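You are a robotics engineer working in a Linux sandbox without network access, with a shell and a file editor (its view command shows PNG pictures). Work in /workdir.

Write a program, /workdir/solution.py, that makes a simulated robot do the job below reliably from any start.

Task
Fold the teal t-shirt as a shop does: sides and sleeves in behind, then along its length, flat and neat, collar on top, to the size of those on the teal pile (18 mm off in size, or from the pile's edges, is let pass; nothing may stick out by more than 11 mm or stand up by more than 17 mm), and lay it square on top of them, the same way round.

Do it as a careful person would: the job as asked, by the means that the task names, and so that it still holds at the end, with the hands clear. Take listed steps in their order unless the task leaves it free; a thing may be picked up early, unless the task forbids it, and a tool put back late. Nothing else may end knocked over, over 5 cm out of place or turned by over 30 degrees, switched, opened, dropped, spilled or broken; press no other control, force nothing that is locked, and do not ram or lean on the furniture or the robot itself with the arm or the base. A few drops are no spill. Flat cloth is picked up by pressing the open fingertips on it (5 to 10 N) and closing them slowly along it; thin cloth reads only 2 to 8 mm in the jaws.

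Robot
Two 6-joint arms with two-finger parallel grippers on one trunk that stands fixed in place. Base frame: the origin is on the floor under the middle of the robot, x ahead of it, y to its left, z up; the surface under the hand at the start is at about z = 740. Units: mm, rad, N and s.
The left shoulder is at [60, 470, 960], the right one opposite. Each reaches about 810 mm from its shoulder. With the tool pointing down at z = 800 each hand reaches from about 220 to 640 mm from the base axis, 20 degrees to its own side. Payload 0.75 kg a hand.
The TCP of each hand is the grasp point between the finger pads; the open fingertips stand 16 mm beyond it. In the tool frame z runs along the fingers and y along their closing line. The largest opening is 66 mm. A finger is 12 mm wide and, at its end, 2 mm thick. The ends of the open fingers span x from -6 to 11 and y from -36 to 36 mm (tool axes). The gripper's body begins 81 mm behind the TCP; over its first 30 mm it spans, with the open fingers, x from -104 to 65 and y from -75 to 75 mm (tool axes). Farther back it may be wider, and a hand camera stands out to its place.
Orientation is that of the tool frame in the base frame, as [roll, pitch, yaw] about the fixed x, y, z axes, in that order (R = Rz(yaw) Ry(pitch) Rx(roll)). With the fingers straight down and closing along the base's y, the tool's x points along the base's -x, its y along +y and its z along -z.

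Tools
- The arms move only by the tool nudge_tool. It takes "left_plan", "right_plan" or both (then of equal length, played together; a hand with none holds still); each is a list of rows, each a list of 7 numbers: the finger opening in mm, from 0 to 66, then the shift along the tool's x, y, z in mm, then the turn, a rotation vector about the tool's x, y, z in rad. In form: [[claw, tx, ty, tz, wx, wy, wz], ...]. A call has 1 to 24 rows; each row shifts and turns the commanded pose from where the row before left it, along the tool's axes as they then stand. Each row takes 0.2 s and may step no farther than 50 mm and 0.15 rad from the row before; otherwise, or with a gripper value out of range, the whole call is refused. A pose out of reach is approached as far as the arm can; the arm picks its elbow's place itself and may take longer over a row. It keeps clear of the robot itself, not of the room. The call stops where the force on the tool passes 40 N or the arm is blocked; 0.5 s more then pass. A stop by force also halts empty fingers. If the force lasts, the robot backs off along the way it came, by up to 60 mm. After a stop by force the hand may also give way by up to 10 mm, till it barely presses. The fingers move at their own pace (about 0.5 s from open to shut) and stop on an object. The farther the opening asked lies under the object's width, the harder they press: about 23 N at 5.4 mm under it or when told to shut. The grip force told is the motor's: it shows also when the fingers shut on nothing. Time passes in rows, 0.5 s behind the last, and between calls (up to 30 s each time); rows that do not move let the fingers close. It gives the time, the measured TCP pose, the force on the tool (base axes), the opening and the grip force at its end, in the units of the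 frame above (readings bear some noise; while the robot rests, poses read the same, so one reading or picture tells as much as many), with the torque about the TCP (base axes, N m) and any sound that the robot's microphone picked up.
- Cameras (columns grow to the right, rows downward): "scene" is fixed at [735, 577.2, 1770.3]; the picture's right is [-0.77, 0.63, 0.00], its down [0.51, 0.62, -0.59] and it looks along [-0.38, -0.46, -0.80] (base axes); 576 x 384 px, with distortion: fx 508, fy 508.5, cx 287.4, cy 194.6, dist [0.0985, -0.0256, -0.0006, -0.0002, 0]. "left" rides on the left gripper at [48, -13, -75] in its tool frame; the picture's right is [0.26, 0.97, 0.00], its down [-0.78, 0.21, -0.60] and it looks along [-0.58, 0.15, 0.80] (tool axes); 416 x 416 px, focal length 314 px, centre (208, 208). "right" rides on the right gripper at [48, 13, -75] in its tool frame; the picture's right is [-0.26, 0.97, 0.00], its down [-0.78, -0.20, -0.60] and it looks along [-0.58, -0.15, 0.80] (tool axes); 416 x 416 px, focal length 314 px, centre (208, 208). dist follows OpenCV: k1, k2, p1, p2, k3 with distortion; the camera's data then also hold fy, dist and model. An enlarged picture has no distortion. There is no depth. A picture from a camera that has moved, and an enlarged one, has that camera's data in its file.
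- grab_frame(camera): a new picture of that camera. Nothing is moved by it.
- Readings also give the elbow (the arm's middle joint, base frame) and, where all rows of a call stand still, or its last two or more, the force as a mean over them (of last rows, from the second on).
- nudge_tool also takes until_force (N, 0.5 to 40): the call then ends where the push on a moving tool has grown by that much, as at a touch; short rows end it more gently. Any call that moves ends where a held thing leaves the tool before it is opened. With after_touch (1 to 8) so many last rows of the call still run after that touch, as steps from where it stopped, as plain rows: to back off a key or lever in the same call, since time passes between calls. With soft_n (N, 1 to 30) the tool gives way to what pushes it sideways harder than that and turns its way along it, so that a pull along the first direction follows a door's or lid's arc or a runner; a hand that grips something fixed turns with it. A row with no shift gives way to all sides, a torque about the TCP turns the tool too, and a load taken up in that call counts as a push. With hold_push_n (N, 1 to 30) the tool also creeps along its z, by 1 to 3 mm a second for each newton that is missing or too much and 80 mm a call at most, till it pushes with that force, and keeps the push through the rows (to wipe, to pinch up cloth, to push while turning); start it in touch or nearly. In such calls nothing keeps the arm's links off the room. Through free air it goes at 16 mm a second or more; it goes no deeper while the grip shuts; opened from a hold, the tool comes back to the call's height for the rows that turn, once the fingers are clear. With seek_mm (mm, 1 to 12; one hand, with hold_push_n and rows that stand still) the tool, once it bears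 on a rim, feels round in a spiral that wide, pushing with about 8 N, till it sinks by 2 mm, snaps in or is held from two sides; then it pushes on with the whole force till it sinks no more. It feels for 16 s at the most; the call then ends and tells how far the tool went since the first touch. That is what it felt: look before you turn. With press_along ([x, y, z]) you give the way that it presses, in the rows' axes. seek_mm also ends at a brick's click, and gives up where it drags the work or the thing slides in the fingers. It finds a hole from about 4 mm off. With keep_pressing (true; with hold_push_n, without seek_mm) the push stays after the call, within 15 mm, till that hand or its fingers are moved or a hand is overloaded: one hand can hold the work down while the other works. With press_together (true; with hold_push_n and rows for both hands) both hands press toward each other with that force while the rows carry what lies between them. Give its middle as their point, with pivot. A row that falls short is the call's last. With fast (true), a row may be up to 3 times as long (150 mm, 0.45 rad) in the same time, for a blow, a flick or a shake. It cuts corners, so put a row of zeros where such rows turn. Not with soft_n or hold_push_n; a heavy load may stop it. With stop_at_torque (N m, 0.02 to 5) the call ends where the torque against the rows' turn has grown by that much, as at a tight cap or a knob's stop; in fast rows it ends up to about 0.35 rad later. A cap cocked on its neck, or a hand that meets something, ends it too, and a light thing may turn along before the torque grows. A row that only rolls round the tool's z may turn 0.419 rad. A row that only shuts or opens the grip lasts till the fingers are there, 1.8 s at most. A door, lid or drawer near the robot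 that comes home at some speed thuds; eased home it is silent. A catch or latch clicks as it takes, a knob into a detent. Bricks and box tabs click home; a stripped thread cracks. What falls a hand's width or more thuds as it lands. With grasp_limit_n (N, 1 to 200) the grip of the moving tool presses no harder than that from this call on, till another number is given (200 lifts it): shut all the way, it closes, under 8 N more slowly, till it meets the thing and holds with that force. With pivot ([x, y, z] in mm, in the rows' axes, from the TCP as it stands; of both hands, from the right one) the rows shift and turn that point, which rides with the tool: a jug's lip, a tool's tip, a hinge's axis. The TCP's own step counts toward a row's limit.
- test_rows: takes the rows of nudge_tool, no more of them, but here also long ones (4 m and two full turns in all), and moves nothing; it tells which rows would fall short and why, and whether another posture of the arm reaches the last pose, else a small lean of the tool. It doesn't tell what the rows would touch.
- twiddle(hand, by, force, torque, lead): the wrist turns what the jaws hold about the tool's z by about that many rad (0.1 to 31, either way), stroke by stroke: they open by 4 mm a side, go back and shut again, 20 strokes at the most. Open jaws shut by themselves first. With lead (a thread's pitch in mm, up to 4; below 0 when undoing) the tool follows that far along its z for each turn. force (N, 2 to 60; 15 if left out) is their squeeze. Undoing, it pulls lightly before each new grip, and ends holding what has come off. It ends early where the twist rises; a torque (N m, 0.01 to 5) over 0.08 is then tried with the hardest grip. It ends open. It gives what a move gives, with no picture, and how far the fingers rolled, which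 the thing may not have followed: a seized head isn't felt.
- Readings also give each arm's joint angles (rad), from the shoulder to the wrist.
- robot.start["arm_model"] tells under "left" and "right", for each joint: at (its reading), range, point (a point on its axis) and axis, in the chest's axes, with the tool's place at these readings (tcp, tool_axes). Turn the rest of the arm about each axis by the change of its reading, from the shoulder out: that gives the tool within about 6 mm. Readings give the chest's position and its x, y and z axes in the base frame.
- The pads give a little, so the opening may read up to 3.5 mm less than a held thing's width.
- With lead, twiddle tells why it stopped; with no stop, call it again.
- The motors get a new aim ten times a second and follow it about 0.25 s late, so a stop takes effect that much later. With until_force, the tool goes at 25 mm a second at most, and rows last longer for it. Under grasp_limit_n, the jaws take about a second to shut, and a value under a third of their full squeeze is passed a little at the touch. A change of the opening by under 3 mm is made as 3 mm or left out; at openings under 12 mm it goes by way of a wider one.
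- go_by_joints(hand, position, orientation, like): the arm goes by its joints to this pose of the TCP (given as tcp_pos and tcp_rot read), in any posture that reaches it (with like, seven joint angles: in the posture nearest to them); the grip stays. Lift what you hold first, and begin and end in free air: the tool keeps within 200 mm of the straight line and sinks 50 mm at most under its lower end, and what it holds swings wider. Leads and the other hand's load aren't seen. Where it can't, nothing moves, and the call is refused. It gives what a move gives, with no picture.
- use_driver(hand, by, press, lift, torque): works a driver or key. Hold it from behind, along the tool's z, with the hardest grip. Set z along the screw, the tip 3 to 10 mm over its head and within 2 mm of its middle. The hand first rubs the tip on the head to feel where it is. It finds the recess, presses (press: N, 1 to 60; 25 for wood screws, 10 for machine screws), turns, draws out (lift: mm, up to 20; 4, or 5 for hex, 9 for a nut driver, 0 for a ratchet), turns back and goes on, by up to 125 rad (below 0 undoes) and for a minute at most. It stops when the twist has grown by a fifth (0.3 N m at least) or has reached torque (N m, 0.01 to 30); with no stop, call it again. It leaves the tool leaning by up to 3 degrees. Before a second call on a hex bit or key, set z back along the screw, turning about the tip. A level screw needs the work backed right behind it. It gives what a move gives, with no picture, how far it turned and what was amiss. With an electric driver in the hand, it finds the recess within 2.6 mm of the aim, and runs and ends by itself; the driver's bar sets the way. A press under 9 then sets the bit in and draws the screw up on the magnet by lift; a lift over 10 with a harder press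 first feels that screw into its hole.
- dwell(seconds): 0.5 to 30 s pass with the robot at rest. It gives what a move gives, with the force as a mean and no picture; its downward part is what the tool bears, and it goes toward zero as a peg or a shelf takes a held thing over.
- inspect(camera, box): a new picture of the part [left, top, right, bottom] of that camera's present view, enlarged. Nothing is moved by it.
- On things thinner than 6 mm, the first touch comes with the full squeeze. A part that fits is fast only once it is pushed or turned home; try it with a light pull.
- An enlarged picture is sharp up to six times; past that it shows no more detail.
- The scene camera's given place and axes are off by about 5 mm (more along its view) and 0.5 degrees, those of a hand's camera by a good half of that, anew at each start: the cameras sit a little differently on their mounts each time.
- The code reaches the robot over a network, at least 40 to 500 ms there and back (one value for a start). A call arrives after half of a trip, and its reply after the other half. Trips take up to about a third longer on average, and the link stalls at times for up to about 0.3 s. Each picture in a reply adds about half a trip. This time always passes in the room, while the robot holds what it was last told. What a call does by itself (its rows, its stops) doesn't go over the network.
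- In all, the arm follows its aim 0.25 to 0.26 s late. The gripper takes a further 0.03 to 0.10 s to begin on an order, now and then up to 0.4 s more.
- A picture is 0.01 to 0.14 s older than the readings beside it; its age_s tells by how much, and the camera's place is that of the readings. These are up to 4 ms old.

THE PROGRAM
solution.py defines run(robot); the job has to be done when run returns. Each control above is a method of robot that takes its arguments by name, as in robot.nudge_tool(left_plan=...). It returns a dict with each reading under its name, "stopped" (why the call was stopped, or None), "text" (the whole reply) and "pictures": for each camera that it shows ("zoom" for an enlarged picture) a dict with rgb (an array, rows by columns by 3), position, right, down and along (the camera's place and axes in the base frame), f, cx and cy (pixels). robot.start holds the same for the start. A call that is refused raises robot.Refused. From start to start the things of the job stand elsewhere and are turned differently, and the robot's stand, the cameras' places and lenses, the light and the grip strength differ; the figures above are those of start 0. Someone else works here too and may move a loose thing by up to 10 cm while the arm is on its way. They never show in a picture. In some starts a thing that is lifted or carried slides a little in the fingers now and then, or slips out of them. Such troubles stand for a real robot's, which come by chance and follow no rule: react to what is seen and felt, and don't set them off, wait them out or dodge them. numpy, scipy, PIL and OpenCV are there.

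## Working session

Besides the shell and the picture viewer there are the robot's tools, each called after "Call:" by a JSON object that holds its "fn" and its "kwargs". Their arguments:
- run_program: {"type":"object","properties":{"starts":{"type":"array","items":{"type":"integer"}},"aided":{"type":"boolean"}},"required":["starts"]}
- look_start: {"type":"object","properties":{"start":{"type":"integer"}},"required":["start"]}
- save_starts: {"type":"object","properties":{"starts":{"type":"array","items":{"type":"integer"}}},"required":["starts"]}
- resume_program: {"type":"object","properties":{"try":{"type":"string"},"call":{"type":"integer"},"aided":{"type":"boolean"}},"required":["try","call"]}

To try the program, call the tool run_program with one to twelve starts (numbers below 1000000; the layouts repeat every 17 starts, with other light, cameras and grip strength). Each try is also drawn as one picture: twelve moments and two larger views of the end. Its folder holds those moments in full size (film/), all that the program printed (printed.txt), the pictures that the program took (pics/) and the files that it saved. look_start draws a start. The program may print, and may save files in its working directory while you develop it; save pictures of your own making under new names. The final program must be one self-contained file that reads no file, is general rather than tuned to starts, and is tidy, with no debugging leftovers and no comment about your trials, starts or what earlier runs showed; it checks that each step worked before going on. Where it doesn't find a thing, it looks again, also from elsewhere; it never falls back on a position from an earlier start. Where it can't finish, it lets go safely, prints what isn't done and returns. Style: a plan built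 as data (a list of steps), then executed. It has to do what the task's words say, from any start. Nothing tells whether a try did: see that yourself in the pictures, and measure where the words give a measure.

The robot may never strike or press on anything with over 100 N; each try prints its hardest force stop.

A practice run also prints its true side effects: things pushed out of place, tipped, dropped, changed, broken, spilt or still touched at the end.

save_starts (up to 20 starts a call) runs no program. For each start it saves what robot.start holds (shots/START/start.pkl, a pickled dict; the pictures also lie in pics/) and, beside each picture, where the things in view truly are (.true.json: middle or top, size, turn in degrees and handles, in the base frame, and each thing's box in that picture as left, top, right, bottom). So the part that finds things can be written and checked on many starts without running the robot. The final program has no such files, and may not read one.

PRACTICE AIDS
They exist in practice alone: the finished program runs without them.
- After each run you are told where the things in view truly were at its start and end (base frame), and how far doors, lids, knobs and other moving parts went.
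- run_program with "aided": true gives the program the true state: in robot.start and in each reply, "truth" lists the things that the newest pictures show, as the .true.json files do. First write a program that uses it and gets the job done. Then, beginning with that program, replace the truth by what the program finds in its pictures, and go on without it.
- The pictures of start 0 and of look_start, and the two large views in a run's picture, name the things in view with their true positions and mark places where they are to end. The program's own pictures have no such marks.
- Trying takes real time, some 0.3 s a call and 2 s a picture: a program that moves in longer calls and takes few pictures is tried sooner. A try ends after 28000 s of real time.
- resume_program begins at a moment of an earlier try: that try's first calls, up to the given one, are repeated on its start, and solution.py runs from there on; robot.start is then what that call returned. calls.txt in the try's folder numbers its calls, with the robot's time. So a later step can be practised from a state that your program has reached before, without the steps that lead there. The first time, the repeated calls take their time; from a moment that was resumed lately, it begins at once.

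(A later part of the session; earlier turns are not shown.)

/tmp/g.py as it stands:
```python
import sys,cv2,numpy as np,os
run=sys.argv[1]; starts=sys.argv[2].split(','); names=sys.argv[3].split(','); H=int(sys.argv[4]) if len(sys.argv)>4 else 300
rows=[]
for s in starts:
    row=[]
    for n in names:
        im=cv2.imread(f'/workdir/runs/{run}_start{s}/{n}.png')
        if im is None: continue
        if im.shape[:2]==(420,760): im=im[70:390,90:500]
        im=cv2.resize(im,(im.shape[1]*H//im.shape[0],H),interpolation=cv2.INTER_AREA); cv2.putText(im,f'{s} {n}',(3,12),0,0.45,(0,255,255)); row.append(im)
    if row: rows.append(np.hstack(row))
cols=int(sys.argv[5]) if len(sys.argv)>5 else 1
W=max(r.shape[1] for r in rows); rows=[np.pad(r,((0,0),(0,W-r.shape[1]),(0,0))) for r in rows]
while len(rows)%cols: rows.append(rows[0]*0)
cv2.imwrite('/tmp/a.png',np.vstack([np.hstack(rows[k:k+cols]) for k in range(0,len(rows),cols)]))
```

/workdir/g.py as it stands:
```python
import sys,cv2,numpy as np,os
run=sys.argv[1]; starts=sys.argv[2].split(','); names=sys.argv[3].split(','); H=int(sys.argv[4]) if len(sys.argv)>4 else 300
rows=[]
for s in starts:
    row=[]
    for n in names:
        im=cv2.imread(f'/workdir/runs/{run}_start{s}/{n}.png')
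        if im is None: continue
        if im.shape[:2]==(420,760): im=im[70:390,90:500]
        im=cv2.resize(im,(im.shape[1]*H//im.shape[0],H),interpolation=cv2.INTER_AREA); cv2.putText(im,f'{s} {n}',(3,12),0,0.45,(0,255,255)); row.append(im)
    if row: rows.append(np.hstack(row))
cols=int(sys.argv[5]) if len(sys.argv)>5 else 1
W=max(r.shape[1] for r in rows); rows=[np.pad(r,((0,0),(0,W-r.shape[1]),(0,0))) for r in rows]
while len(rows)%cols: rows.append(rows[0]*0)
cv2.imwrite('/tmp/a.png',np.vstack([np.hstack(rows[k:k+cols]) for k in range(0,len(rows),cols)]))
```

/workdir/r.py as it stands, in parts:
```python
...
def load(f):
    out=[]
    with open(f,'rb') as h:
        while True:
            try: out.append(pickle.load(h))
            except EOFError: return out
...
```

```bash
cd /workdir; cat d2/c_view.py d2/d_shape.py d2/dev.py d2/f_help.py d2/g_pile.py d2/z_resume.py
```

```text
CELL = 2.
CORNER = np.array([100., -900.])
MAP_SHAPE = (420, 760)
FINGER_OUTLINES = ([(0, 95), (126, 92), (126, 156), (0, 382)], [(308, 141), (416, 204), (416, 416), (328, 416), (285, 190)])
TABLE_TINT = np.array([0.35, -0.4])


def place_of(cells):
    return CORNER + CELL * np.asarray(cells, float)


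def cell_of(xy):
    return (np.asarray(xy, float) - CORNER) / CELL


MAP = place_of(np.moveaxis(np.indices(MAP_SHAPE), 0, -1)).astype(np.float32)


def disc(radius):
    size = 2 * int(round(radius / CELL)) + 1
    return cv2.getStructuringElement(cv2.MORPH_ELLIPSE, (size, size))


def grown(mask, radius):
    return cv2.dilate(mask.astype(np.uint8), disc(radius)) > 0


def shrunk(mask, radius):
    return cv2.erode(mask.astype(np.uint8), disc(radius), borderValue=0) > 0


def blurred(image, sigma, mask=None):
    if mask is None:
        return cv2.GaussianBlur(image.astype(np.float32), (0, 0), sigma)
    return blurred(image * mask, sigma) / (blurred(mask, sigma) + 1e-4)


class View:
    """A picture of a hand's camera, with its colours as red and blue against green, and its light."""

    def __init__(self, hand, picture, q):
        self.hand, self.joints, self.read_tcp = hand, joints(hand, q), q[:3]
        self.eye = np.array(picture['position'], float)
        self.rot = np.column_stack([picture[k] for k in ('right', 'down', 'along')]).astype(float)
        self.mount = axes(q).T @ (self.eye - q[:3]), axes(q).T @ self.rot
        self.focal, self.centre = float(picture['f']), np.array([picture['cx'], picture['cy']], float) - 0.5
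        self.rgb = np.asarray(picture['rgb'])  # DEV
        clear = np.ones(picture['rgb'].shape[:2], np.uint8)
        for outline in FINGER_OUTLINES:
            cv2.fillPoly(clear, [np.array(outline, np.int32)], 0)
        self.clear = clear if hand == 'left' else clear[:, ::-1].copy()
        logs = np.log(blurred(np.asarray(picture['rgb']), 0.7) + 4)
        self.colours = np.dstack([logs[..., 0] - logs[..., 1], logs[..., 2] - logs[..., 1], logs[..., 1]])
        brown = (self.clear > 0) & (np.abs(self.colours[..., :2] - TABLE_TINT).max(2) < 0.17) & (logs[..., 1] > 3.9)
        if brown.mean() > 0.08:
            self.colours[..., :2] -= (np.median(self.colours[brown, :2], axis=0) - TABLE_TINT).astype(np.float32)

    def pixels(self, xy, height=0.):
        d = (xy - self.eye[:2]).astype(np.float32) @ self.rot[:2].astype(np.float32)
        d += ((TABLE + height - self.eye[2]) * self.rot[2]).astype(np.float32)
        return np.where(d[..., 2:] > 1, d[..., :2] / np.maximum(d[..., 2:], 1) * self.focal + self.centre, -9).astype(np.float32)

    def rays(self, xy):
        pixels = self.pixels(xy)
        return np.column_stack([(pixels - self.centre) / self.focal, np.ones(len(pixels))])

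    def from_above(self, height=0.):
        """Red, blue and light as maps of the plane at that height, and where the maps are filled."""
        pixels = self.pixels(MAP, height)
        colours = cv2.remap(self.colours, pixels, None, cv2.INTER_LINEAR, borderMode=cv2.BORDER_REPLICATE)
        steep = np.linalg.norm(MAP - self.eye[:2].astype(np.float32), axis=2) < 1.5 * (self.eye[2] - TABLE - height)
        return (*cv2.split(colours), (cv2.remap(self.clear, pixels, None, cv2.INTER_NEAREST) > 0) & steep)


def is_table(red, blue):
    return (np.abs(red - TABLE_TINT[0]) < 0.13) & (np.abs(blue - TABLE_TINT[1]) < 0.2)


def is_card(red, blue, light):
    return (red < -0.05) & (blue > -0.06) & (light > 4.2)


def is_teal(red, blue):
    return (red < 0.05) & (blue < -0.1 - 0.4 * np.maximum(red + 0.15, 0)) & (blue > -0.6)


def marks_of(view):
    """Scratches on the table and creases in flat card as a map, and the cells where they stand out."""
    red, blue, light, seen = view.from_above()
    fine = light - 3.2 - cv2.medianBlur(np.clip(light * 100 - 320, 0, 255).astype(np.uint8), 11).astype(np.float32) / 100
    marks = np.zeros(MAP_SHAPE, np.float32)
    for flat, sign in ((is_table(red, blue), 1), (is_card(red, blue, light), -1)):
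        flat = shrunk(grown(flat & seen, 4), 12)
        if flat.sum() > 500:
            relief = (fine - blurred(fine, 5, flat)) * sign
            marks += np.clip(relief / (1.48 * np.median(np.abs(relief[flat]))) - 1, 0, 7) * flat
    strength = cv2.cornerMinEigenVal(marks, 5)
    cells = np.argwhere((strength == cv2.dilate(strength, disc(14))) & (strength > 0.15))
    return marks, cells[np.argsort(-strength[tuple(cells.T)])[:50]], seen


def matches(a, b, reach, half=12):
    """Pairs of places on the maps of two views that show the same marks."""
    span, found = half + int(reach / CELL), []
    wide_a, wide_b = np.pad(a[0], span), np.pad(b[0], span)
    for i, j in a[1][b[2][tuple(a[1].T)]]:
        patch = wide_a[i + span - half:i + span + half + 1, j + span - half:j + span + half + 1]
        window = wide_b[i:i + 2 * span + 1, j:j + 2 * span + 1]
        energy = cv2.boxFilter(window ** 2, -1, patch.shape, normalize=False)[half:-half, half:-half]
        score = cv2.matchTemplate(window, patch, cv2.TM_CCORR) / np.sqrt((energy + 20) * ((patch ** 2).sum() + 20))
        u, v = np.unravel_index(score.argmax(), score.shape)
        if score[u, v] > 0.5 and 0 < min(u, v) and max(u, v) < len(score) - 1:
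            peak = [(s[0] - s[2]) / (2 * (s[0] - 2 * s[1] + s[2]) - 1e-9) for s in (score[u - 1:u + 2, v], score[u, v - 1:v + 2])]
            found.append([i, j, i + u + peak[0] + half - span, j + v + peak[1] + half - span])
    found = np.array(found, np.float32).reshape(-1, 2, 2)
    if len(found) >= 5:
        fit, good = cv2.estimateAffine2D(found[:, 0].copy(), found[:, 1].copy(), ransacReprojThreshold=2.2)
        if fit is not None and good.sum() >= 5 and np.abs(fit[:, :2] - np.eye(2)).max() < 0.25:
            return place_of(found[good[:, 0] > 0])
    return found[:0]


class Calibration:
    """Each arm's joint offsets and camera mount, found from marks that several views have in common."""
    SPREAD = np.array([*np.radians([1., .6, .6, 3., 2., 2., .3, .3, .3]), 2., 2., 2.])

    def __init__(self):
        self.values = np.zeros((2, 12))

    def offsets(self, hand):
        return (self.values[HANDS.index(hand)] * self.SPREAD)[:6]

    def cameras(self, views, values):
        own = values[[HANDS.index(v.hand) for v in views]] * self.SPREAD
        tcp, rot = tool_at(np.array([SHOULDER[v.hand] for v in views]), np.array([v.joints for v in views]) + own[:, :6])
        eye = tcp + np.einsum('nij,nj->ni', rot, np.array([v.mount[0] for v in views]) + own[:, 9:])
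        return tcp, eye, rot @ turn(own[:, 6:9]) @ np.array([v.mount[1] for v in views])

    def correct(self, views):
        for view, _, eye, rot in zip(views, *self.cameras(views, self.values)):
            view.eye, view.rot = eye, rot

    def fit(self, views, reach):
        """Refines the values and returns, for each hand, how many marks agree with them."""
        marks, owners, rays = [marks_of(v) for v in views], [], []
        for a in range(len(views)):
            for b in range(a):
                found = matches(marks[a], marks[b], reach)
                owners += [(a, b)] * len(found)
                rays += list(zip(views[a].rays(found[:, 0]), views[b].rays(found[:, 1])))
        if not owners:
            return dict.fromkeys(HANDS, 0)
        owners, rays, read = np.array(owners), np.array(rays), np.array([v.read_tcp for v in views])

        def misfit(values, loose):
            tcp, eye, rot = self.cameras(views, values.reshape(2, 12))
            ray, eye = np.einsum('nkij,nkj->nki', rot[owners], rays), eye[owners]
            hit = eye[..., :2] + ray[..., :2] * (TABLE + 0.5 - eye[..., 2:]) / ray[..., 2:]
            gap = hit[:, 0] - hit[:, 1]
            gap = gap / np.sqrt(1 + np.linalg.norm(gap, axis=1, keepdims=True) / loose) / loose ** 0.5
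            return np.concatenate([gap.ravel(), values, (tcp - read).ravel() / 15])

        for loose in (6., 1.):
            result = optimize.least_squares(misfit, self.values.ravel(), args=(loose,), loss='soft_l1', max_nfev=12)
            self.values = result.x.reshape(2, 12)
        self.correct(views)
        agree = np.linalg.norm(result.fun[:2 * len(owners)].reshape(-1, 2), axis=1) < 1.3
        log('  calib', len(owners), agree.sum(), np.degrees(self.offsets('left')).round(1), np.degrees(self.offsets('right')).round(1))  # DEV
        return {h: int(np.isin(owners[agree], [k for k, v in enumerate(views) if v.hand == h]).any(1).sum()) for h in HANDS}


class Map:
    """What several views show of the plane at one height, each place taken from the steepest view."""

    def __init__(self, views, height=0.):
        self.red, self.blue, self.light, weights = (np.zeros(MAP_SHAPE, np.float32) for _ in range(4))
        for view in views:
            red, blue, light, seen = view.from_above(height)
            off = np.linalg.norm(MAP - view.eye[:2].astype(np.float32), axis=2)
            weight = seen / (off + 0.35 * (view.eye[2] - TABLE))
            better = weight > weights
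            for ours, new in ((self.red, red), (self.blue, blue), (self.light, light), (weights, weight)):
                ours[better] = new[better]
        self.seen = weights > 0
        self.teal = grown(shrunk(self.seen & is_teal(self.red, self.blue) & (self.light < 5.45), 4), 4)
        self.cloth = ndimage.binary_fill_holes(shrunk(grown(self.teal, 6), 6))

    def pieces(self, least=6000.):
        """The masks of the separate pieces of cloth, the largest first."""
        count, labels, stats, _ = cv2.connectedComponentsWithStats(self.cloth.astype(np.uint8))
        order = sorted(range(1, count), key=lambda k: -stats[k, 4])
        pieces = [labels == k for k in order if stats[k, 4] * CELL ** 2 > least]
        return [piece for piece in pieces if np.median(self.red[piece]) < -0.12]


def outline_of(mask):
    contours = cv2.findContours(mask.astype(np.uint8), cv2.RETR_EXTERNAL, cv2.CHAIN_APPROX_NONE)[0]
    return place_of(max(contours, key=len)[:, 0, ::-1])


def middle_of(mask):
    return MAP[mask].mean(0).astype(float)


def tip_of(mask, toward):
    """Where the cloth reaches farthest that way, and the way that it points there."""
    outline = outline_of(mask)
    reach = outline @ toward
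    tip = outline[reach > reach.max() - 3].mean(0)
    near = MAP[mask & (np.linalg.norm(MAP - tip.astype(np.float32), axis=2) < 45)]
    return tip, unit(tip - near.mean(0))


import pickle, time
def log(*a):
    with open('log.txt','a') as f: print(*a,file=f)
CENTRES=[(481,137),(368,-62),(354,35),(353,-45),(352,-45),(439,-117),(393,-25),(523,88),(456,96),(423,118),(534,77),(432,64),(552,118),(475,42),(473,42),(490,-160),(544,92)]
BOX=[(433,480),(333,380),(333,480),(333,380),(333,380),(383,330),(383,330),(433,530),(433,430),(433,480),(433,530),(433,480),(433,480),(383,430),(383,430),(433,280),(433,480)]
def layout(t): return int(np.argmin(np.linalg.norm(np.array(CENTRES)-t['centre'][:2],axis=1)))
MEM={}; RESUME=[]
def restore(a):
    r=a.robot.start
    if r['time_s']<1: return False
    st=min(RESUME,key=lambda e:np.abs(np.array(e['pos'])-[r[h+'_tcp_pos'] for h in HANDS]).sum()+abs(e['t']-r['time_s']))
    log('RESTORE',st['t'],r['time_s'],st['pos'],[r[h+'_tcp_pos'] for h in HANDS])
    a.calibration.values=np.array(st['cal']); MEM.update(st['mem'])
    if st.get('cmd'): a.command={h:np.array(v) for h,v in st['cmd'].items()}; a.gap=dict(st['gap'])
    return True
def note_move(s,tracks,off):
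    r=s.reading
    with open('states.pkl','ab') as f: pickle.dump(dict(t=r['time_s'],pos=[list(r[h+'_tcp_pos']) for h in HANDS],cal=s.calibration.values.tolist(),cmd={h:v.tolist() for h,v in s.command.items()},gap=dict(s.gap),mem=MEM),f)
    log(' t',r['time_s'],r['stopped'] or '','SHORT' if off>=60 else '',*[f"| {h[0]} {s.where(h)[:3].round(0)} {s.where(h)[3:].round(2)} err {(s.read(h)-s.command[h])[:3].round(0)} F {r[h+'_ft_force']} gap {r[h+'_finger_gap']}" for h in tracks])
    if off>=60 or r['stopped']: log('   TEXT',r['text'][:420].replace(chr(10),' / '))
KEPT=[]
def keep_view(v):
    KEPT.append({k:x for k,x in v.__dict__.items() if k not in ('colours','clear')})
    with open('views.pkl','ab') as f: pickle.dump(KEPT[-1],f)
    log('  view',len(KEPT)-1,v.hand)
def shirt_of(r):
    for t in r.get('truth') or []:
        if t['name']=='teal t-shirt': return t
def tell(robot,cams=('scene','left','right')):
    for c in cams:
        t=shirt_of(robot.grab_frame(camera=c))
        if t:
            log('  TRUTH',{k:t[k] for k in t if k not in ('name','box','handles')}); return t
def slabs(robot,cams=('right',)):
    for c in cams:
        for t in robot.grab_frame(camera=c).get('truth') or []:
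            if t['name']=='folded teal t-shirt': log('  SLAB',{k:t[k] for k in t if k not in ('name','box','handles')})
def draw(views,name=None,height=0.,pts=(),polys=(),box=None,zoom=1):
    out=np.zeros(MAP_SHAPE+(3,),'u1'); W=np.zeros(MAP_SHAPE)
    for v in views:
        seen=v.from_above(height)[3]; w=seen/(np.linalg.norm(MAP-v.eye[:2],axis=2)+0.35*(v.eye[2]-TABLE))
        im=cv2.remap(np.ascontiguousarray(v.rgb),v.pixels(MAP,height),None,cv2.INTER_LINEAR); b=w>W; out[b]=im[b]; W[b]=w[b]
    out=cv2.resize(out,None,fx=zoom,fy=zoom,interpolation=cv2.INTER_CUBIC)
    c=lambda p:tuple(int(round((t+.5)*zoom-.5)) for t in cell_of(p[:2])[::-1])
    for x in range(200,900,100):
        for y in range(-800,600,100): cv2.circle(out,c((x,y)),1 if y and x!=400 else 2,(255,255,0),-1)
    for k,p in enumerate(pts): cv2.circle(out,c(p),3,[(255,0,0),(255,0,255),(0,0,255),(255,255,255)][k%4],1)
    for k,P in enumerate(polys): cv2.polylines(out,[np.array([c(p) for p in P],'i4')],True,[(255,0,0),(255,0,255),(0,0,255)][k%3],1)
    if box is not None:
        (i0,j0),(i1,j1)=(np.clip(cell_of(b),0,None).astype(int)*zoom for b in (box[:2],box[2:])); out=out[i0:i1,j0:j1]
    out=np.ascontiguousarray(out[::-1,::-1])
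    if name: cv2.imwrite(name,out[...,::-1])
    return out
OVER=[((340,215,1260),(340,100),1.57),((450,215,1230),(610,100),1.57)]
SURVEY=[((300,250,1250),(450,200),-2.4),((330,300,1150),(480,250),0),((450,250,1050),(500,300),0),((330,520,1200),(480,560),0),
        ((400,500,1250),(450,520),1.7),((330,330,1250),(480,200),1.57)]+OVER
SIDE={'left':1,'right':-1}; OTHER={'left':'right','right':'left'}
def look(hand,eye,target,down=1.57):
    return looking(hand,np.array(eye,float),at(target,0),way(down*SIDE[hand]))
def sweep(a,poses,dy=0):
    views=[]
    for eye,target,down in poses:
        a.move(gaps=dict(left=OPEN,right=OPEN),**{h:look(h,np.array(eye)*[1,s,1]+[0,dy,0],np.array(target)*[1,s]+[0,dy],down) for h,s in SIDE.items()})
        views+=[a.view(h) for h in HANDS]
    return views
def survey(a):
    views=sweep(a,SURVEY)
    for reach in (70,16): log(a.calibration.fit(views,reach))
    return views
def hp(hand,p,yaw=None,tilt=0.4):
    az=azimuth(hand,p); return pose(p,way(az)*tilt,az if yaw is None else yaw)
def path(*ps): return {h:[p[h] for p in ps] for h in ps[0]}
def grip(hand,xy,ridge,yaw_near=None,height=0.):
    for off in (0,.25,-.25,.5,-.5,.8,-.8,1.2,-1.2):
        q=pinch_pose(hand,xy,way(angle_of(ridge)+off),height,yaw_near=yaw_near)
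        if q is not None: break
    log('TAKE',hand,xy.round(),ridge.round(2),off)
    if q is None: raise Trouble('out of reach')
    return q
def leaning(hand,xy,yaw,lean,height=0.):
    q=pose(at(xy,height),way(yaw)*lean,yaw); q[:3]-=FINGERTIP*axes(q)[:,2]; log('TAKE',hand,xy.round(),yaw,lean); return q
def grab(a,hand,xy,ridge,width=44.,yaw_near=None):
    a.pinch(width,**{hand:grip(hand,xy,ridge,yaw_near)})
    if not a.holds(hand): log('EMPTY')
    return xy
def take(a,hand,tip,out,depth,width=44.): return grab(a,hand,tip-out*depth,out,width)
def shirt_in(views,near):
    m=Map(views); return min(m.pieces(),key=lambda p:np.linalg.norm(MAP[p]-near,axis=1).min())
def corners(robot):
    t=tell(robot,('scene','left','right')); return [np.array(c[:2]) for c in t['own_corners']+[t['neck']]]
BX=np.array([170,-340,770,340])
def overview(a,name,robot,order=1,dy=0):
    views=sweep(a,OVER[::order],dy); c=corners(robot); draw(views,name,zoom=2,box=BX+[0,dy,0,dy],pts=c); return views,c
def release(a,hands=HANDS,gap=44.,shift=None):
    sh={h:pose([*(shift or {}).get(h,(0,0)),0]) for h in hands}
    a.play({h:[(a.command_for(h,a.aim(h)+sh[h]*k/3),gap*k/3) for k in (1,2,3,3)] for h in hands})
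    a.move(**{h:[a.aim(h,40),a.aim(h,125)] for h in hands})
def rect(mask):
    c,size,ang=cv2.minAreaRect(outline_of(mask).astype('f4')); u=way(np.radians(ang))
    if size[0]<size[1]: u=across(u)
    return np.array(c),u,max(size),min(size)
def pile_of(views):
    m=Map(views,36.); p=min(m.pieces(),key=lambda p:middle_of(p)[1]); c,u,l,w=rect(p); pr=p&~m.teal
    if pr.any() and (middle_of(pr)-c)@u>0: u=-u
    log('PILE',c.round(),u.round(2),l,w); return c,u
def side_line(mask,O,u,s,lo,hi):
    P=outline_of(mask)-O; pu,pv=P@u,P@across(u)*s
    U=np.arange(lo,hi,8.); E=np.array([pv[np.abs(pu-x)<4].max() if (np.abs(pu-x)<4).any() else np.nan for x in U]); k=~np.isnan(E)
    return U[k],E[k]*s
def frame_of(mask,u=np.array([1.,0.])):
    c=middle_of(mask)
    for _ in range(3):
        O=c+u*np.percentile((MAP[mask]-c)@u,1)
        F=[np.polyfit(*side_line(mask,O,u,s,70,270),1) for s in (1,-1)]; f=(F[0]+F[1])/2
        c=O+u*170+across(u)*np.polyval(f,170); u=way(angle_of(u)+np.arctan(f[0]))
    return c-u*170,u,np.polyval(F[0]-F[1],170)
def ends_on(mask,p,d):
    P=MAP[mask]-p; t=(P@d)[np.abs(P@across(d))<6]; return p+d*np.percentile(t,0.3),p+d*np.percentile(t,99.7)
def above(hand,xy,z=1270.):
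    d=way(azimuth(hand,xy)); return looking(hand,np.array([*xy,z]),at(xy+d*165,0),-d)
HALF=np.array([120.,107.]); GYRE=88.; BEAM=172.
def spin(v,a): return np.stack([v[...,0]*np.cos(a)-v[...,1]*np.sin(a),v[...,0]*np.sin(a)+v[...,1]*np.cos(a)],-1)
class Push:
    """The arcs that take the pile from places (x, y, angle) to others when two fingertips push on one of its faces."""
    def __init__(s,start,end,keep_off=None):
        start,end=np.broadcast_arrays(np.atleast_2d(start),np.atleast_2d(end)); d=end-start; w=d[:,2]
        s.travel=np.hypot(d[:,0],d[:,1])/np.sinc(w/2/np.pi)+1e-6; heading=np.arctan2(d[:,1],d[:,0])-w/2-start[:,2]
        face=np.round(heading/(np.pi/2)).astype(int); skew=heading-face*np.pi/2; s.face=face%4; depth,breadth=HALF[face%2],HALF[1-face%2]
        spot=(-w/s.travel*GYRE**2-depth*np.sin(skew))/np.cos(skew); s.spot=np.clip(spot,48-breadth,breadth-48)
        f=np.linspace(0,1,13)[:,None]; chord=s.travel*f*np.sinc(w*f/2/np.pi); course=start[:,2]+heading+w*f/2
        s.states=np.stack([start[:,0]+chord*np.cos(course),start[:,1]+chord*np.sin(course),start[:,2]+w*f],-1)
        s.facing=s.states[...,2]+face*np.pi/2; s.xy=s.states[...,:2]+spin(np.stack([-depth-8,s.spot],-1),s.facing); n=np.stack([np.cos(s.facing),np.sin(s.facing)],-1)
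        over=lambda v:np.maximum(v,0); strain=[]
        for h in HANDS:
            wrist=np.linalg.norm(np.concatenate([s.xy[:1]-n[:1]*30,s.xy])-np.concatenate([n[:1],n])*50-SHOULDER[h][:2],axis=-1)
            strain.append(over(wrist.max(0)-590)+over(215-wrist.min(0)))
        s.hand=np.argmin(strain[::-1],0); s.hand=1-s.hand
        clash=np.min(strain,0)+over(BEAM+55+over(n[...,0])*75+np.abs(n[...,1])*20-s.xy[...,0]).max(0)
        if keep_off is not None: clash=clash+over(np.minimum(s.xy[...,0]+45-keep_off[0],s.xy[...,1]+25-keep_off[1])).max(0)
        outline=s.states[:,:,None,:2]+spin((HALF+4)*np.array([[1,1],[1,0],[1,-1],[-1,-1],[-1,1],[0,1]]),s.states[...,2:])
        inside=over(BEAM+4-outline[...,0])
        if keep_off is not None: inside=inside+over(np.minimum(outline[...,0]-keep_off[0],outline[...,1]-keep_off[1]))
        clash=clash+over(inside.max(2)-inside[0].max(1)).max(0)
        s.cost=s.travel*0.02+30*skew**2+8*(spot/60)**2+0.8*over(np.abs(spot-s.spot)-12)+150*over(np.abs(skew)-0.5)+2*clash
def next_push(state,goal,weights,keep_off,more):
    miss=lambda p:np.linalg.norm(np.column_stack([spin((p-goal)[:,:2],-goal[2]),(p-goal)[:,2]])*weights,axis=1)
    grid=lambda *r:np.stack(np.meshgrid(*r,indexing='ij'),-1).reshape(-1,3)
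    ends=goal+grid(np.arange(-24,25,4),np.arange(-24,25,4),np.arange(-.2,.21,.025)); cost=Push(state,ends,keep_off).cost*0.5+miss(ends)*1.5
    if more:
        via=grid(np.arange(300,561,12),np.arange(-740,60,20),np.arange(-.9,.91,.1)); second=Push(via,goal,keep_off)
        ends=np.vstack([ends,via]); cost=np.append(cost,(Push(state,via,keep_off).cost*.7+second.cost+second.travel*.03)*.5+12)
    k=cost.argmin(); return Push(state,ends[k],keep_off),cost[k],miss(state[None])[0]
def see_pile(a,robot,near,height=36.,name=None,limit=None):
    h='right' if near[1]<60 else 'left'
    a.move(gaps={h:OPEN},**{h:above(h,near[:2])}); v=a.view(h); slabs(robot,(h,))
    m=Map([v],height)
    if limit is not None: m.cloth&=~((MAP[...,0]>limit[0])&(MAP[...,1]>limit[1]))
    p=min(m.pieces(20000),key=lambda p:np.linalg.norm(middle_of(p)-near[:2])); c,u,l,w=rect(p)
    ang=near[2]+(angle_of(u)-near[2]+np.pi/4)%(np.pi/2)-np.pi/4; log('PILE',c.round(),round(ang,3),l,w)
    if name: draw([v],name,height,zoom=2,box=np.array([*(near[:2]-200),*(near[:2]+200)]))
    return np.array([*c,ang]),max(l,w)
def parked(h): return hp(h,[360,SIDE[h]*330,1060])
def slide(a,robot,state,goal,weights,lean,height,tag,tries=3,tol=16,keep_off=None):
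    for n in range(tries):
        p,cost,err=next_push(state,goal,weights,keep_off,n<tries-1); h=HANDS[p.hand[0]]; o=OTHER[h]
        log('PUSH',state.round(2),goal.round(2),round(err),'cost',round(cost),h,p.face,p.spot.round(),p.states[-1,0].round(2))
        if err<tol or cost>1.5*err: break
        facing=p.facing[:,0]; az=azimuth(h,p.xy[6,0]); yaw=facing-facing[6]+az+wrap(facing[6]-az)
        def q(k,back,hgt): return fingers_at(h,p.xy[k,0]-way(facing[k])*back,hgt,yaw[k],way(facing[k])*lean)
        if max(abs(joints(h,q(k,28,11))[5]) for k in (0,12))>2.3 or abs(wrap(facing[6]-az))>2.2: yaw=yaw-np.pi*np.sign(yaw[6]-az); lean_=min(lean,.4)
        first=q(0,28,11); a.move(gaps={h:OPEN},**{h:[q(0,40,170),q(0,28,22)],o:[parked(o)]*2}); a.settle(**{h:first})
        qs=np.array([q(k,0,11) for k in range(0,13,1 if p.travel[0]>200 else 2 if p.travel[0]>100 else 4)]); end=qs[-1].copy(); qs[:,2]+=a.aim(h)[2]-first[2]
        a.move(step=30,**{h:qs}); a.settle(**{h:end})
        n_=way(facing[-1]); a.move(**{h:[a.aim(h,4)-pose([*n_*25,0]),a.aim(h,140)-pose([*n_*35,0])]+[parked(h)]*(h=='left')})
        state,size=see_pile(a,robot,p.states[-1,0],height,f'{tag}{n}.png',None if keep_off is None else keep_off+[6,10])
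        if size>285: log('MERGED'); state=p.states[-1,0]; break
    return state
import base64,zlib
RESUME+=pickle.loads(zlib.decompress(base64.b64decode(b'eJx9kw1MU1cUx0spouEzU3A4Ra3EItlgkyVjQb0vsHgi7RigBrMNOj5eW2YLWF6ZKGAx42t7FCxPpihjqBiJjuLmQiboLSy48eHsPoRsMxktbhPBgiDDCXO7fUWmRnfy8t5575z7z7n/97t60cFENwEfSVxwARfMujAcUDvN/CfWNTsrhyMFcgGlazhMohYozeG5xFgf7gjaWZ7hX8CcskDhCFJO51VomnVNS1E/0DEL2KXu10ViQNeDNhw3HNkLeHi9aOVnO1MBzU49f8lwaz2gcYFpRe6OQECTUT0+/VYl4JGB918PzRkA/Ptzt9GJO18B6pQsEta5aQF/f+iCoXBpPOm5GdVd9msJ4FtJp7coJ3r5wdCX3mb5yKp1gAdHNyZId/sB+vGX7dMti0MAW/TtsvAv0gH96XV/VLhHBnjoxSS5Uvku4E6/xunCLWcBXa6N/vm72WTAZa8kfGA7fxrwjbisTbvsHoCnX80qqJg4D7hr96Q+OUDM71STzjl8FKlpBcM5nWm3xl2biSfGDTfWhWyqJs4c6Ni27BsE6ERd1bqVkzGA7fU1vhVhIWSSXLWsz+RBs27aDKXqgULfVnvF1+eIt6LEkMg6D6Kg2EcJ32EANZY+Q0WONwMaLaEX/X0yEPBU29bg8pEFtI51VaZkO4ZReQEVp+d/hspnPiV1Da3hh3WRcVIBK8rOUNMc65+p02TnhcrTsrR0qEanZjJStNqUPI71lGvptKzMHEarS2O4ao514zs51j0z3dlSTWSKuWiXVK6US+CCpS5SYTGnWsa6pTN52bRjiVARwZWXOauurMsGLjY2NuYfEvxNKmC41PJoXzIdVRiup8hz8KxJb+bIZ1WAarlDXRX4sPZa0t3QUGS58fkYstg/vNKt7MCO7hJOp3PsXAiUei3P42Mwt/AeAJUjmEuMbzppdZbnEDdvn4c5po/E5cdgxoPezW+0bXYnMC83vSS76bC/pea9CMkUAacs32CRFQAe2GuPY1otgGbUht7NnjsAf9uwsDDQug1w/5VP9i2URALqaLQteTvCSpbnz9YcpJ8FZKr0PaXMDCW4JeOL4qImfjD8g8W/d1X9McC2Pkn/qYJ7gMYoy+jYX5mAm3qTio+FBQD+Q7l4YngmH/DMfp28cnwIkL1LPD74GzlXA2fqK70jegCbrxauZppyAVUF1a6QKEhy0Zb4lnXNPcAd+VHGSdGhp8DM3L1fvNrYA5T2wP6PO02vEWfiL3za6nESsFF8xPiyrpmcw0t7cnpvvwBo6u5Q6WDt+KMwM6NVPp6VPxFvAyVLPvI0EIUEk01+zR/w0bCS5qPKPkAjIee6gmZ3ETta4+6kWtsehnnjfzCjJ8Cs8pN6zaH8ZGTWPAqhSvJUBN0V+Q4EBer+ov9BUEa620ptFaIAO+oKqOlua786jyAd+i+pHlX9')))
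```

```bash
cd /workdir; python3 g.py 014 0,1,3,4,5,6,7,9,11,13,15,16 m5,f0,f1,g0 200 2
```

```text
[ WARN:0@0.104] global loadsave.cpp:275 findDecoder imread_('/workdir/runs/014_start1/f1.png'): can't open/read file: check file path/integrity
[ WARN:0@0.104] global loadsave.cpp:275 findDecoder imread_('/workdir/runs/014_start1/g0.png'): can't open/read file: check file path/integrity
[ WARN:0@0.194] global loadsave.cpp:275 findDecoder imread_('/workdir/runs/014_start4/g0.png'): can't open/read file: check file path/integrity
[ WARN:0@0.208] global loadsave.cpp:275 findDecoder imread_('/workdir/runs/014_start5/f0.png'): can't open/read file: check file path/integrity
[ WARN:0@0.208] global loadsave.cpp:275 findDecoder imread_('/workdir/runs/014_start5/f1.png'): can't open/read file: check file path/integrity
[ WARN:0@0.208] global loadsave.cpp:275 findDecoder imread_('/workdir/runs/014_start5/g0.png'): can't open/read file: check file path/integrity
[ WARN:0@0.244] global loadsave.cpp:275 findDecoder imread_('/workdir/runs/014_start6/g0.png'): can't open/read file: check file path/integrity
[ WARN:0@0.314] global loadsave.cpp:275 findDecoder imread_('/workdir/runs/014_start9/f1.png'): can't open/read file: check file path/integrity
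[ WARN:0@0.314] global loadsave.cpp:275 findDecoder imread_('/workdir/runs/014_start9/g0.png'): can't open/read file: check file path/integrity
[ WARN:0@0.340] global loadsave.cpp:275 findDecoder imread_('/workdir/runs/014_start11/f1.png'): can't open/read file: check file path/integrity
[ WARN:0@0.340] global loadsave.cpp:275 findDecoder imread_('/workdir/runs/014_start11/g0.png'): can't open/read file: check file path/integrity
[ WARN:0@0.468] global loadsave.cpp:275 findDecoder imread_('/workdir/runs/014_start16/g0.png'): can't open/read file: check file path/integrity
```

View /tmp/a.png

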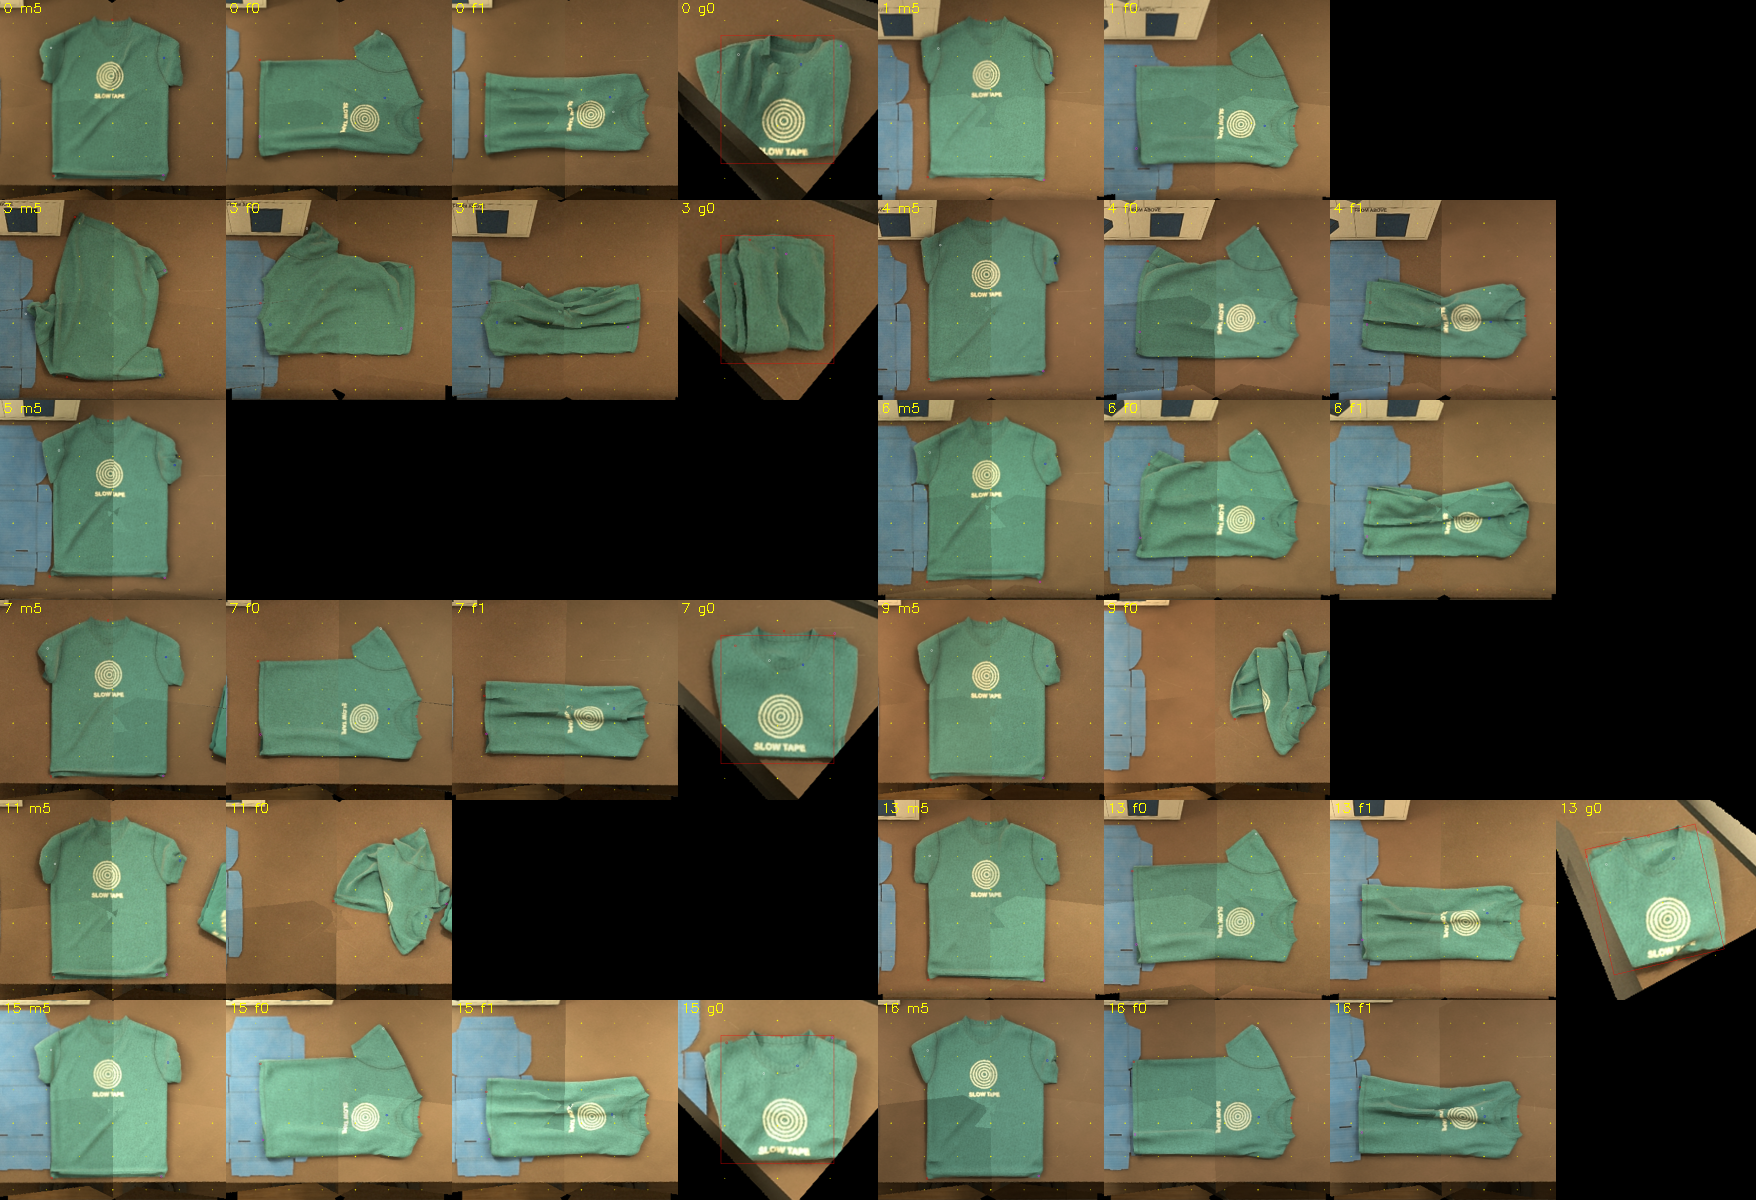

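```bash
cd /workdir; for s in 0 7 13 15 16; do echo == $s; grep -E "layout|TRUTH|FRAME|LINE|STRIP|PAIR" runs/014_start$s/log.txt | sed -e "s/'centre.*'own_corners'//" | cut -c1-330 | tail -11; done
```

```text
== 0
  TRUTH {: [[242.0, 177.0, 747.0], [243.0, -152.0, 741.0], [596.0, -154.0, 741.0], [626.0, 185.0, 741.0]], 'lies_open': 0.91, 'neck': [709.0, 2.0, 742.0]}
FRAME [237.66935267   7.72813636] [ 0.99999638 -0.0026923 ] 348.7580898583256
LINE [ 235.98913457 -100.2677314 ] [ 689.9953637  -101.49005586]
PAIR [466.27761315 -99.35414954] 431.2373170298833 3.174801381009024
  TRUTH {: [[590.0, 288.0, 742.0], [360.0, 288.0, 746.0], [475.0, -88.0, 742.0], [668.0, -81.0, 741.0]], 'lies_open': 0.75, 'neck': [415.0, -189.0, 742.0]}
LINE [316.80217457  50.        ] [0.02898208 0.99957993] [ 526.46444811 -171.7162673 ] [539.72428584 285.61001104] -268.7073729729415
PAIR [534.80972802  59.36953224] 421.9768768303837 1.543277003672637
  TRUTH {: [[515.0, 290.0, 742.0], [362.0, 288.0, 742.0], [477.0, -86.0, 741.0], [433.0, -97.0, 745.0]], 'lies_open': 0.57, 'neck': [431.0, -187.0, 742.0]}
STRIP [429.74310929  50.00486867] [-5.67206073e-04  9.99999839e-01] [array([-1.93662450e-02,  1.08427417e+02]), array([ 2.11047047e-02, -1.08470567e+02])] -246.03218991883887 237.98999562984312
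PAIR [436.62387882  48.94120077] 164.8976462472208 -0.02003638147448039
  TRUTH {: [[502.0, 113.0, 744.0], [551.0, -121.0, 752.0], [517.0, -45.0, 757.0], [535.0, 74.0, 745.0]], 'lies_open': 0.32, 'neck': [570.0, -33.0, 742.0]}
== 7
  TRUTH {: [[239.0, 185.0, 742.0], [242.0, -153.0, 744.0], [597.0, -160.0, 741.0], [624.0, 195.0, 747.0]], 'lies_open': 0.91, 'neck': [708.0, 13.0, 742.0]}
FRAME [244.69479945  12.83654475] [ 0.99985714 -0.01690278] 347.63891129561097
LINE [240.05081061 -95.10037904] [ 688.02063454 -102.67339636]
PAIR [468.22554693 -97.22177658] 426.0558125524222 3.151567617231576
  TRUTH {: [[585.0, 293.0, 742.0], [366.0, 286.0, 746.0], [442.0, -100.0, 741.0], [684.0, -76.0, 741.0]], 'lies_open': 0.79, 'neck': [419.0, -185.0, 742.0]}
LINE [299.5295228  50.       ] [0.020571   0.99978839] [ 510.9249868  -176.01080179] [520.4734973 288.0643289] -286.68147119211943
PAIR [519.76650357  56.71921755] 436.8148725179012 1.5496090711786499
  TRUTH {: [[482.0, 292.0, 742.0], [368.0, 286.0, 742.0], [444.0, -99.0, 741.0], [457.0, -81.0, 741.0]], 'lies_open': 0.55, 'neck': [420.0, -188.0, 748.0]}
STRIP [409.79353842  51.64074355] [0.03579454 0.99935917] [array([8.42305244e-03, 1.05347834e+02]), array([-7.08334743e-03, -1.05393639e+02])] -245.7506495262945 236.14971396002426
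PAIR [417.42759406  48.65847321] 149.75700643049652 -0.07541771619344728
  TRUTH {: [[552.0, 80.0, 768.0], [575.0, -109.0, 750.0], [516.0, -49.0, 746.0], [524.0, 15.0, 751.0]], 'lies_open': 0.33, 'neck': [580.0, -13.0, 743.0]}
== 13
  TRUTH {: [[230.0, 187.0, 748.0], [227.0, -161.0, 742.0], [592.0, -154.0, 745.0], [601.0, 184.0, 741.0]], 'lies_open': 0.92, 'neck': [697.0, 14.0, 742.0]}
FRAME [238.48806029  12.0997828 ] [ 0.99997463 -0.00712274] 347.6198840570375
LINE [230.00273152 -95.8425166 ] [684.01921451 -99.07643899]
PAIR [462.39706109 -96.54292694] 417.7750388476942 3.1544376417810422
  TRUTH {: [[555.0, 357.0, 751.0], [336.0, 345.0, 745.0], [426.0, -32.0, 742.0], [667.0, -15.0, 744.0]], 'lies_open': 0.79, 'neck': [404.0, -123.0, 742.0]}
LINE [289.50324675 105.        ] [-0.01581651  0.99987491] [ 508.93042199 -109.94807706] [501.62328613 351.98847285] -287.2675574901436
PAIR [508.44267389 121.70280468] 421.3781251076232 1.5820360800071067
  TRUTH {: [[469.0, 350.0, 745.0], [350.0, 345.0, 745.0], [429.0, -31.0, 741.0], [439.0, -21.0, 741.0]], 'lies_open': 0.56, 'neck': [406.0, -126.0, 742.0]}
STRIP [398.3667549  110.73324113] [-0.00312342  0.99999512] [array([7.43137870e-03, 1.07510106e+02]), array([-7.45148937e-03, -1.07511963e+02])] -242.93906277650288 233.0735515555147
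PAIR [402.79700158 108.88402261] 150.51703616391603 -0.030016099302274002
  TRUTH {: [[487.0, -155.0, 756.0], [534.0, -386.0, 758.0], [484.0, -321.0, 792.0], [473.0, -193.0, 793.0]], 'lies_open': 0.33, 'neck': [526.0, -273.0, 787.0]}
== 15
  TRUTH {: [[235.0, 184.0, 747.0], [240.0, -147.0, 742.0], [582.0, -167.0, 741.0], [619.0, 186.0, 746.0]], 'lies_open': 0.93, 'neck': [704.0, 12.0, 742.0]}
FRAME [242.25181185  10.45682197] [0.99999733 0.00231013] 347.45240366983745
LINE [240.00853976 -97.54864847] [690.0100747  -96.50908385]
PAIR [469.36942084 -95.71078   ] 413.57940159367877 3.163319276108509
  TRUTH {: [[578.0, 286.0, 750.0], [349.0, 278.0, 745.0], [424.0, -94.0, 741.0], [683.0, -85.0, 746.0]], 'lies_open': 0.79, 'neck': [418.0, -190.0, 742.0]}
LINE [302.05300513  50.        ] [-0.02000506  0.99979988] [ 522.57711366 -173.94223157] [513.37527658 285.94127894] -291.2493141747561
PAIR [523.00211302  56.09273525] 420.51791483455065 1.587792769057435
  TRUTH {: [[494.0, 286.0, 745.0], [351.0, 278.0, 745.0], [426.0, -93.0, 741.0], [420.0, -99.0, 745.0]], 'lies_open': 0.58, 'neck': [424.0, -192.0, 742.0]}
STRIP [415.45520119  45.92224856] [-0.01606255  0.99987099] [array([3.87273904e-03, 1.11167279e+02]), array([-5.45645305e-03, -1.11261401e+02])] -243.32039566796425 234.4288951942205
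PAIR [420.73329339  44.97949632] 182.77509804577912 -0.02524440085894497
  TRUTH {: [[558.0, 97.0, 753.0], [567.0, -104.0, 752.0], [514.0, -38.0, 745.0], [499.0, 26.0, 747.0]], 'lies_open': 0.34, 'neck': [569.0, -8.0, 745.0]}
== 16
  TRUTH {: [[296.0, 164.0, 749.0], [290.0, -180.0, 742.0], [623.0, -247.0, 748.0], [640.0, 239.0, 758.0]], 'lies_open': 0.67, 'neck': [518.0, 5.0, 748.0]}
  TRUTH {: [[233.0, 192.0, 742.0], [241.0, -144.0, 742.0], [588.0, -170.0, 741.0], [617.0, 190.0, 751.0]], 'lies_open': 0.92, 'neck': [702.0, 16.0, 742.0]}
FRAME [242.86833749  17.28224937] [ 0.99996018 -0.00892393] 349.269611534135
LINE [240.03058596 -90.69672636] [689.83949121 -94.71094891]
PAIR [472.27279582 -88.23852426] 406.78149794722697 3.157019237221961
  TRUTH {: [[584.0, 374.0, 753.0], [366.0, 369.0, 752.0], [418.0, -3.0, 741.0], [683.0, 2.0, 741.0]], 'lies_open': 0.79, 'neck': [416.0, -100.0, 742.0]}
LINE [303.04145273 125.        ] [0.03233735 0.99947701] [512.21221619 -89.57014744] [527.27154421 375.8808216 ] -286.25277427606807
PAIR [522.43416726 144.35709053] 422.27904006185616 1.5363063019514227
  TRUTH {: [[508.0, 374.0, 745.0], [372.0, 368.0, 747.0], [419.0, -2.0, 741.0], [443.0, 5.0, 741.0]], 'lies_open': 0.56, 'neck': [419.0, -102.0, 742.0]}
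STRIP [409.6839678  139.87728778] [0.03782309 0.99928445] [array([9.44732228e-03, 1.04834210e+02]), array([-1.83892223e-03, -1.04826195e+02])] -246.79371800562203 234.01095674670523
PAIR [407.43395497 132.16742274] 175.6769507902774 -0.036579202851819925
```

```bash
cd /workdir; python3 g.py 014 7,13,15,0 f0,f1,g0,h0 400 1; cat start0/pics/000_scene.json | head -50; python3 - <<E
import json,glob
f=glob.glob('/workdir/shots/0/pics/*true.json')
for x in f:
    print(x)
    for t in json.load(open(x)) if isinstance(json.load(open(x)),list) else json.load(open(x)).get('things',[]):
        if 'shirt' in t['name']: print(t)
E
```

```text
{"position": [735.0, 577.2, 1770.3], "right": [-0.774, 0.6332, 0.0], "down": [0.509, 0.6222, -0.5948], "along": [-0.3766, -0.4603, -0.8039], "f": 508.0, "cx": 287.4, "cy": 194.6, "fy": 508.5, "dist": [0.0985, -0.0256, -0.0006, -0.0002, 0], "model": "radial", "age_s": 0.026}/workdir/shots/0/pics/000_scene.true.json
{'name': 'teal t-shirt', 'centre': [481.0, 137.0, 766.0], 'corners': [[354.0, 152.0, 745.0], [438.0, 10.0, 769.0], [601.0, 127.0, 743.0], [524.0, 280.0, 748.0]], 'top_z': 820.0, 'own_corners': [[422.0, 136.0, 746.0], [464.0, 170.0, 742.0], [478.0, 102.0, 741.0], [534.0, 273.0, 747.0]], 'lies_open': 0.2, 'neck': [533.0, 158.0, 742.0], 'box': [203, 231, 299, 346]}
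/workdir/shots/0/pics/000_right.true.json
{'name': 'teal t-shirt', 'centre': [481.0, 137.0, 766.0], 'corners': [[354.0, 152.0, 745.0], [438.0, 10.0, 769.0], [601.0, 127.0, 743.0], [524.0, 280.0, 748.0]], 'top_z': 820.0, 'own_corners': [[422.0, 136.0, 746.0], [464.0, 170.0, 742.0], [478.0, 102.0, 741.0], [534.0, 273.0, 747.0]], 'lies_open': 0.2, 'neck': [533.0, 158.0, 742.0], 'box': [308, 25, 416, 152]}
/workdir/shots/0/pics/000_left.true.json
{'name': 'teal t-shirt', 'centre': [481.0, 137.0, 766.0], 'corners': [[354.0, 152.0, 745.0], [438.0, 10.0, 769.0], [601.0, 127.0, 743.0], [524.0, 280.0, 748.0]], 'top_z': 820.0, 'own_corners': [[422.0, 136.0, 746.0], [464.0, 170.0, 742.0], [478.0, 102.0, 741.0], [534.0, 273.0, 747.0]], 'lies_open': 0.2, 'neck': [533.0, 158.0, 742.0], 'box': [0, 0, 127, 156]}
```

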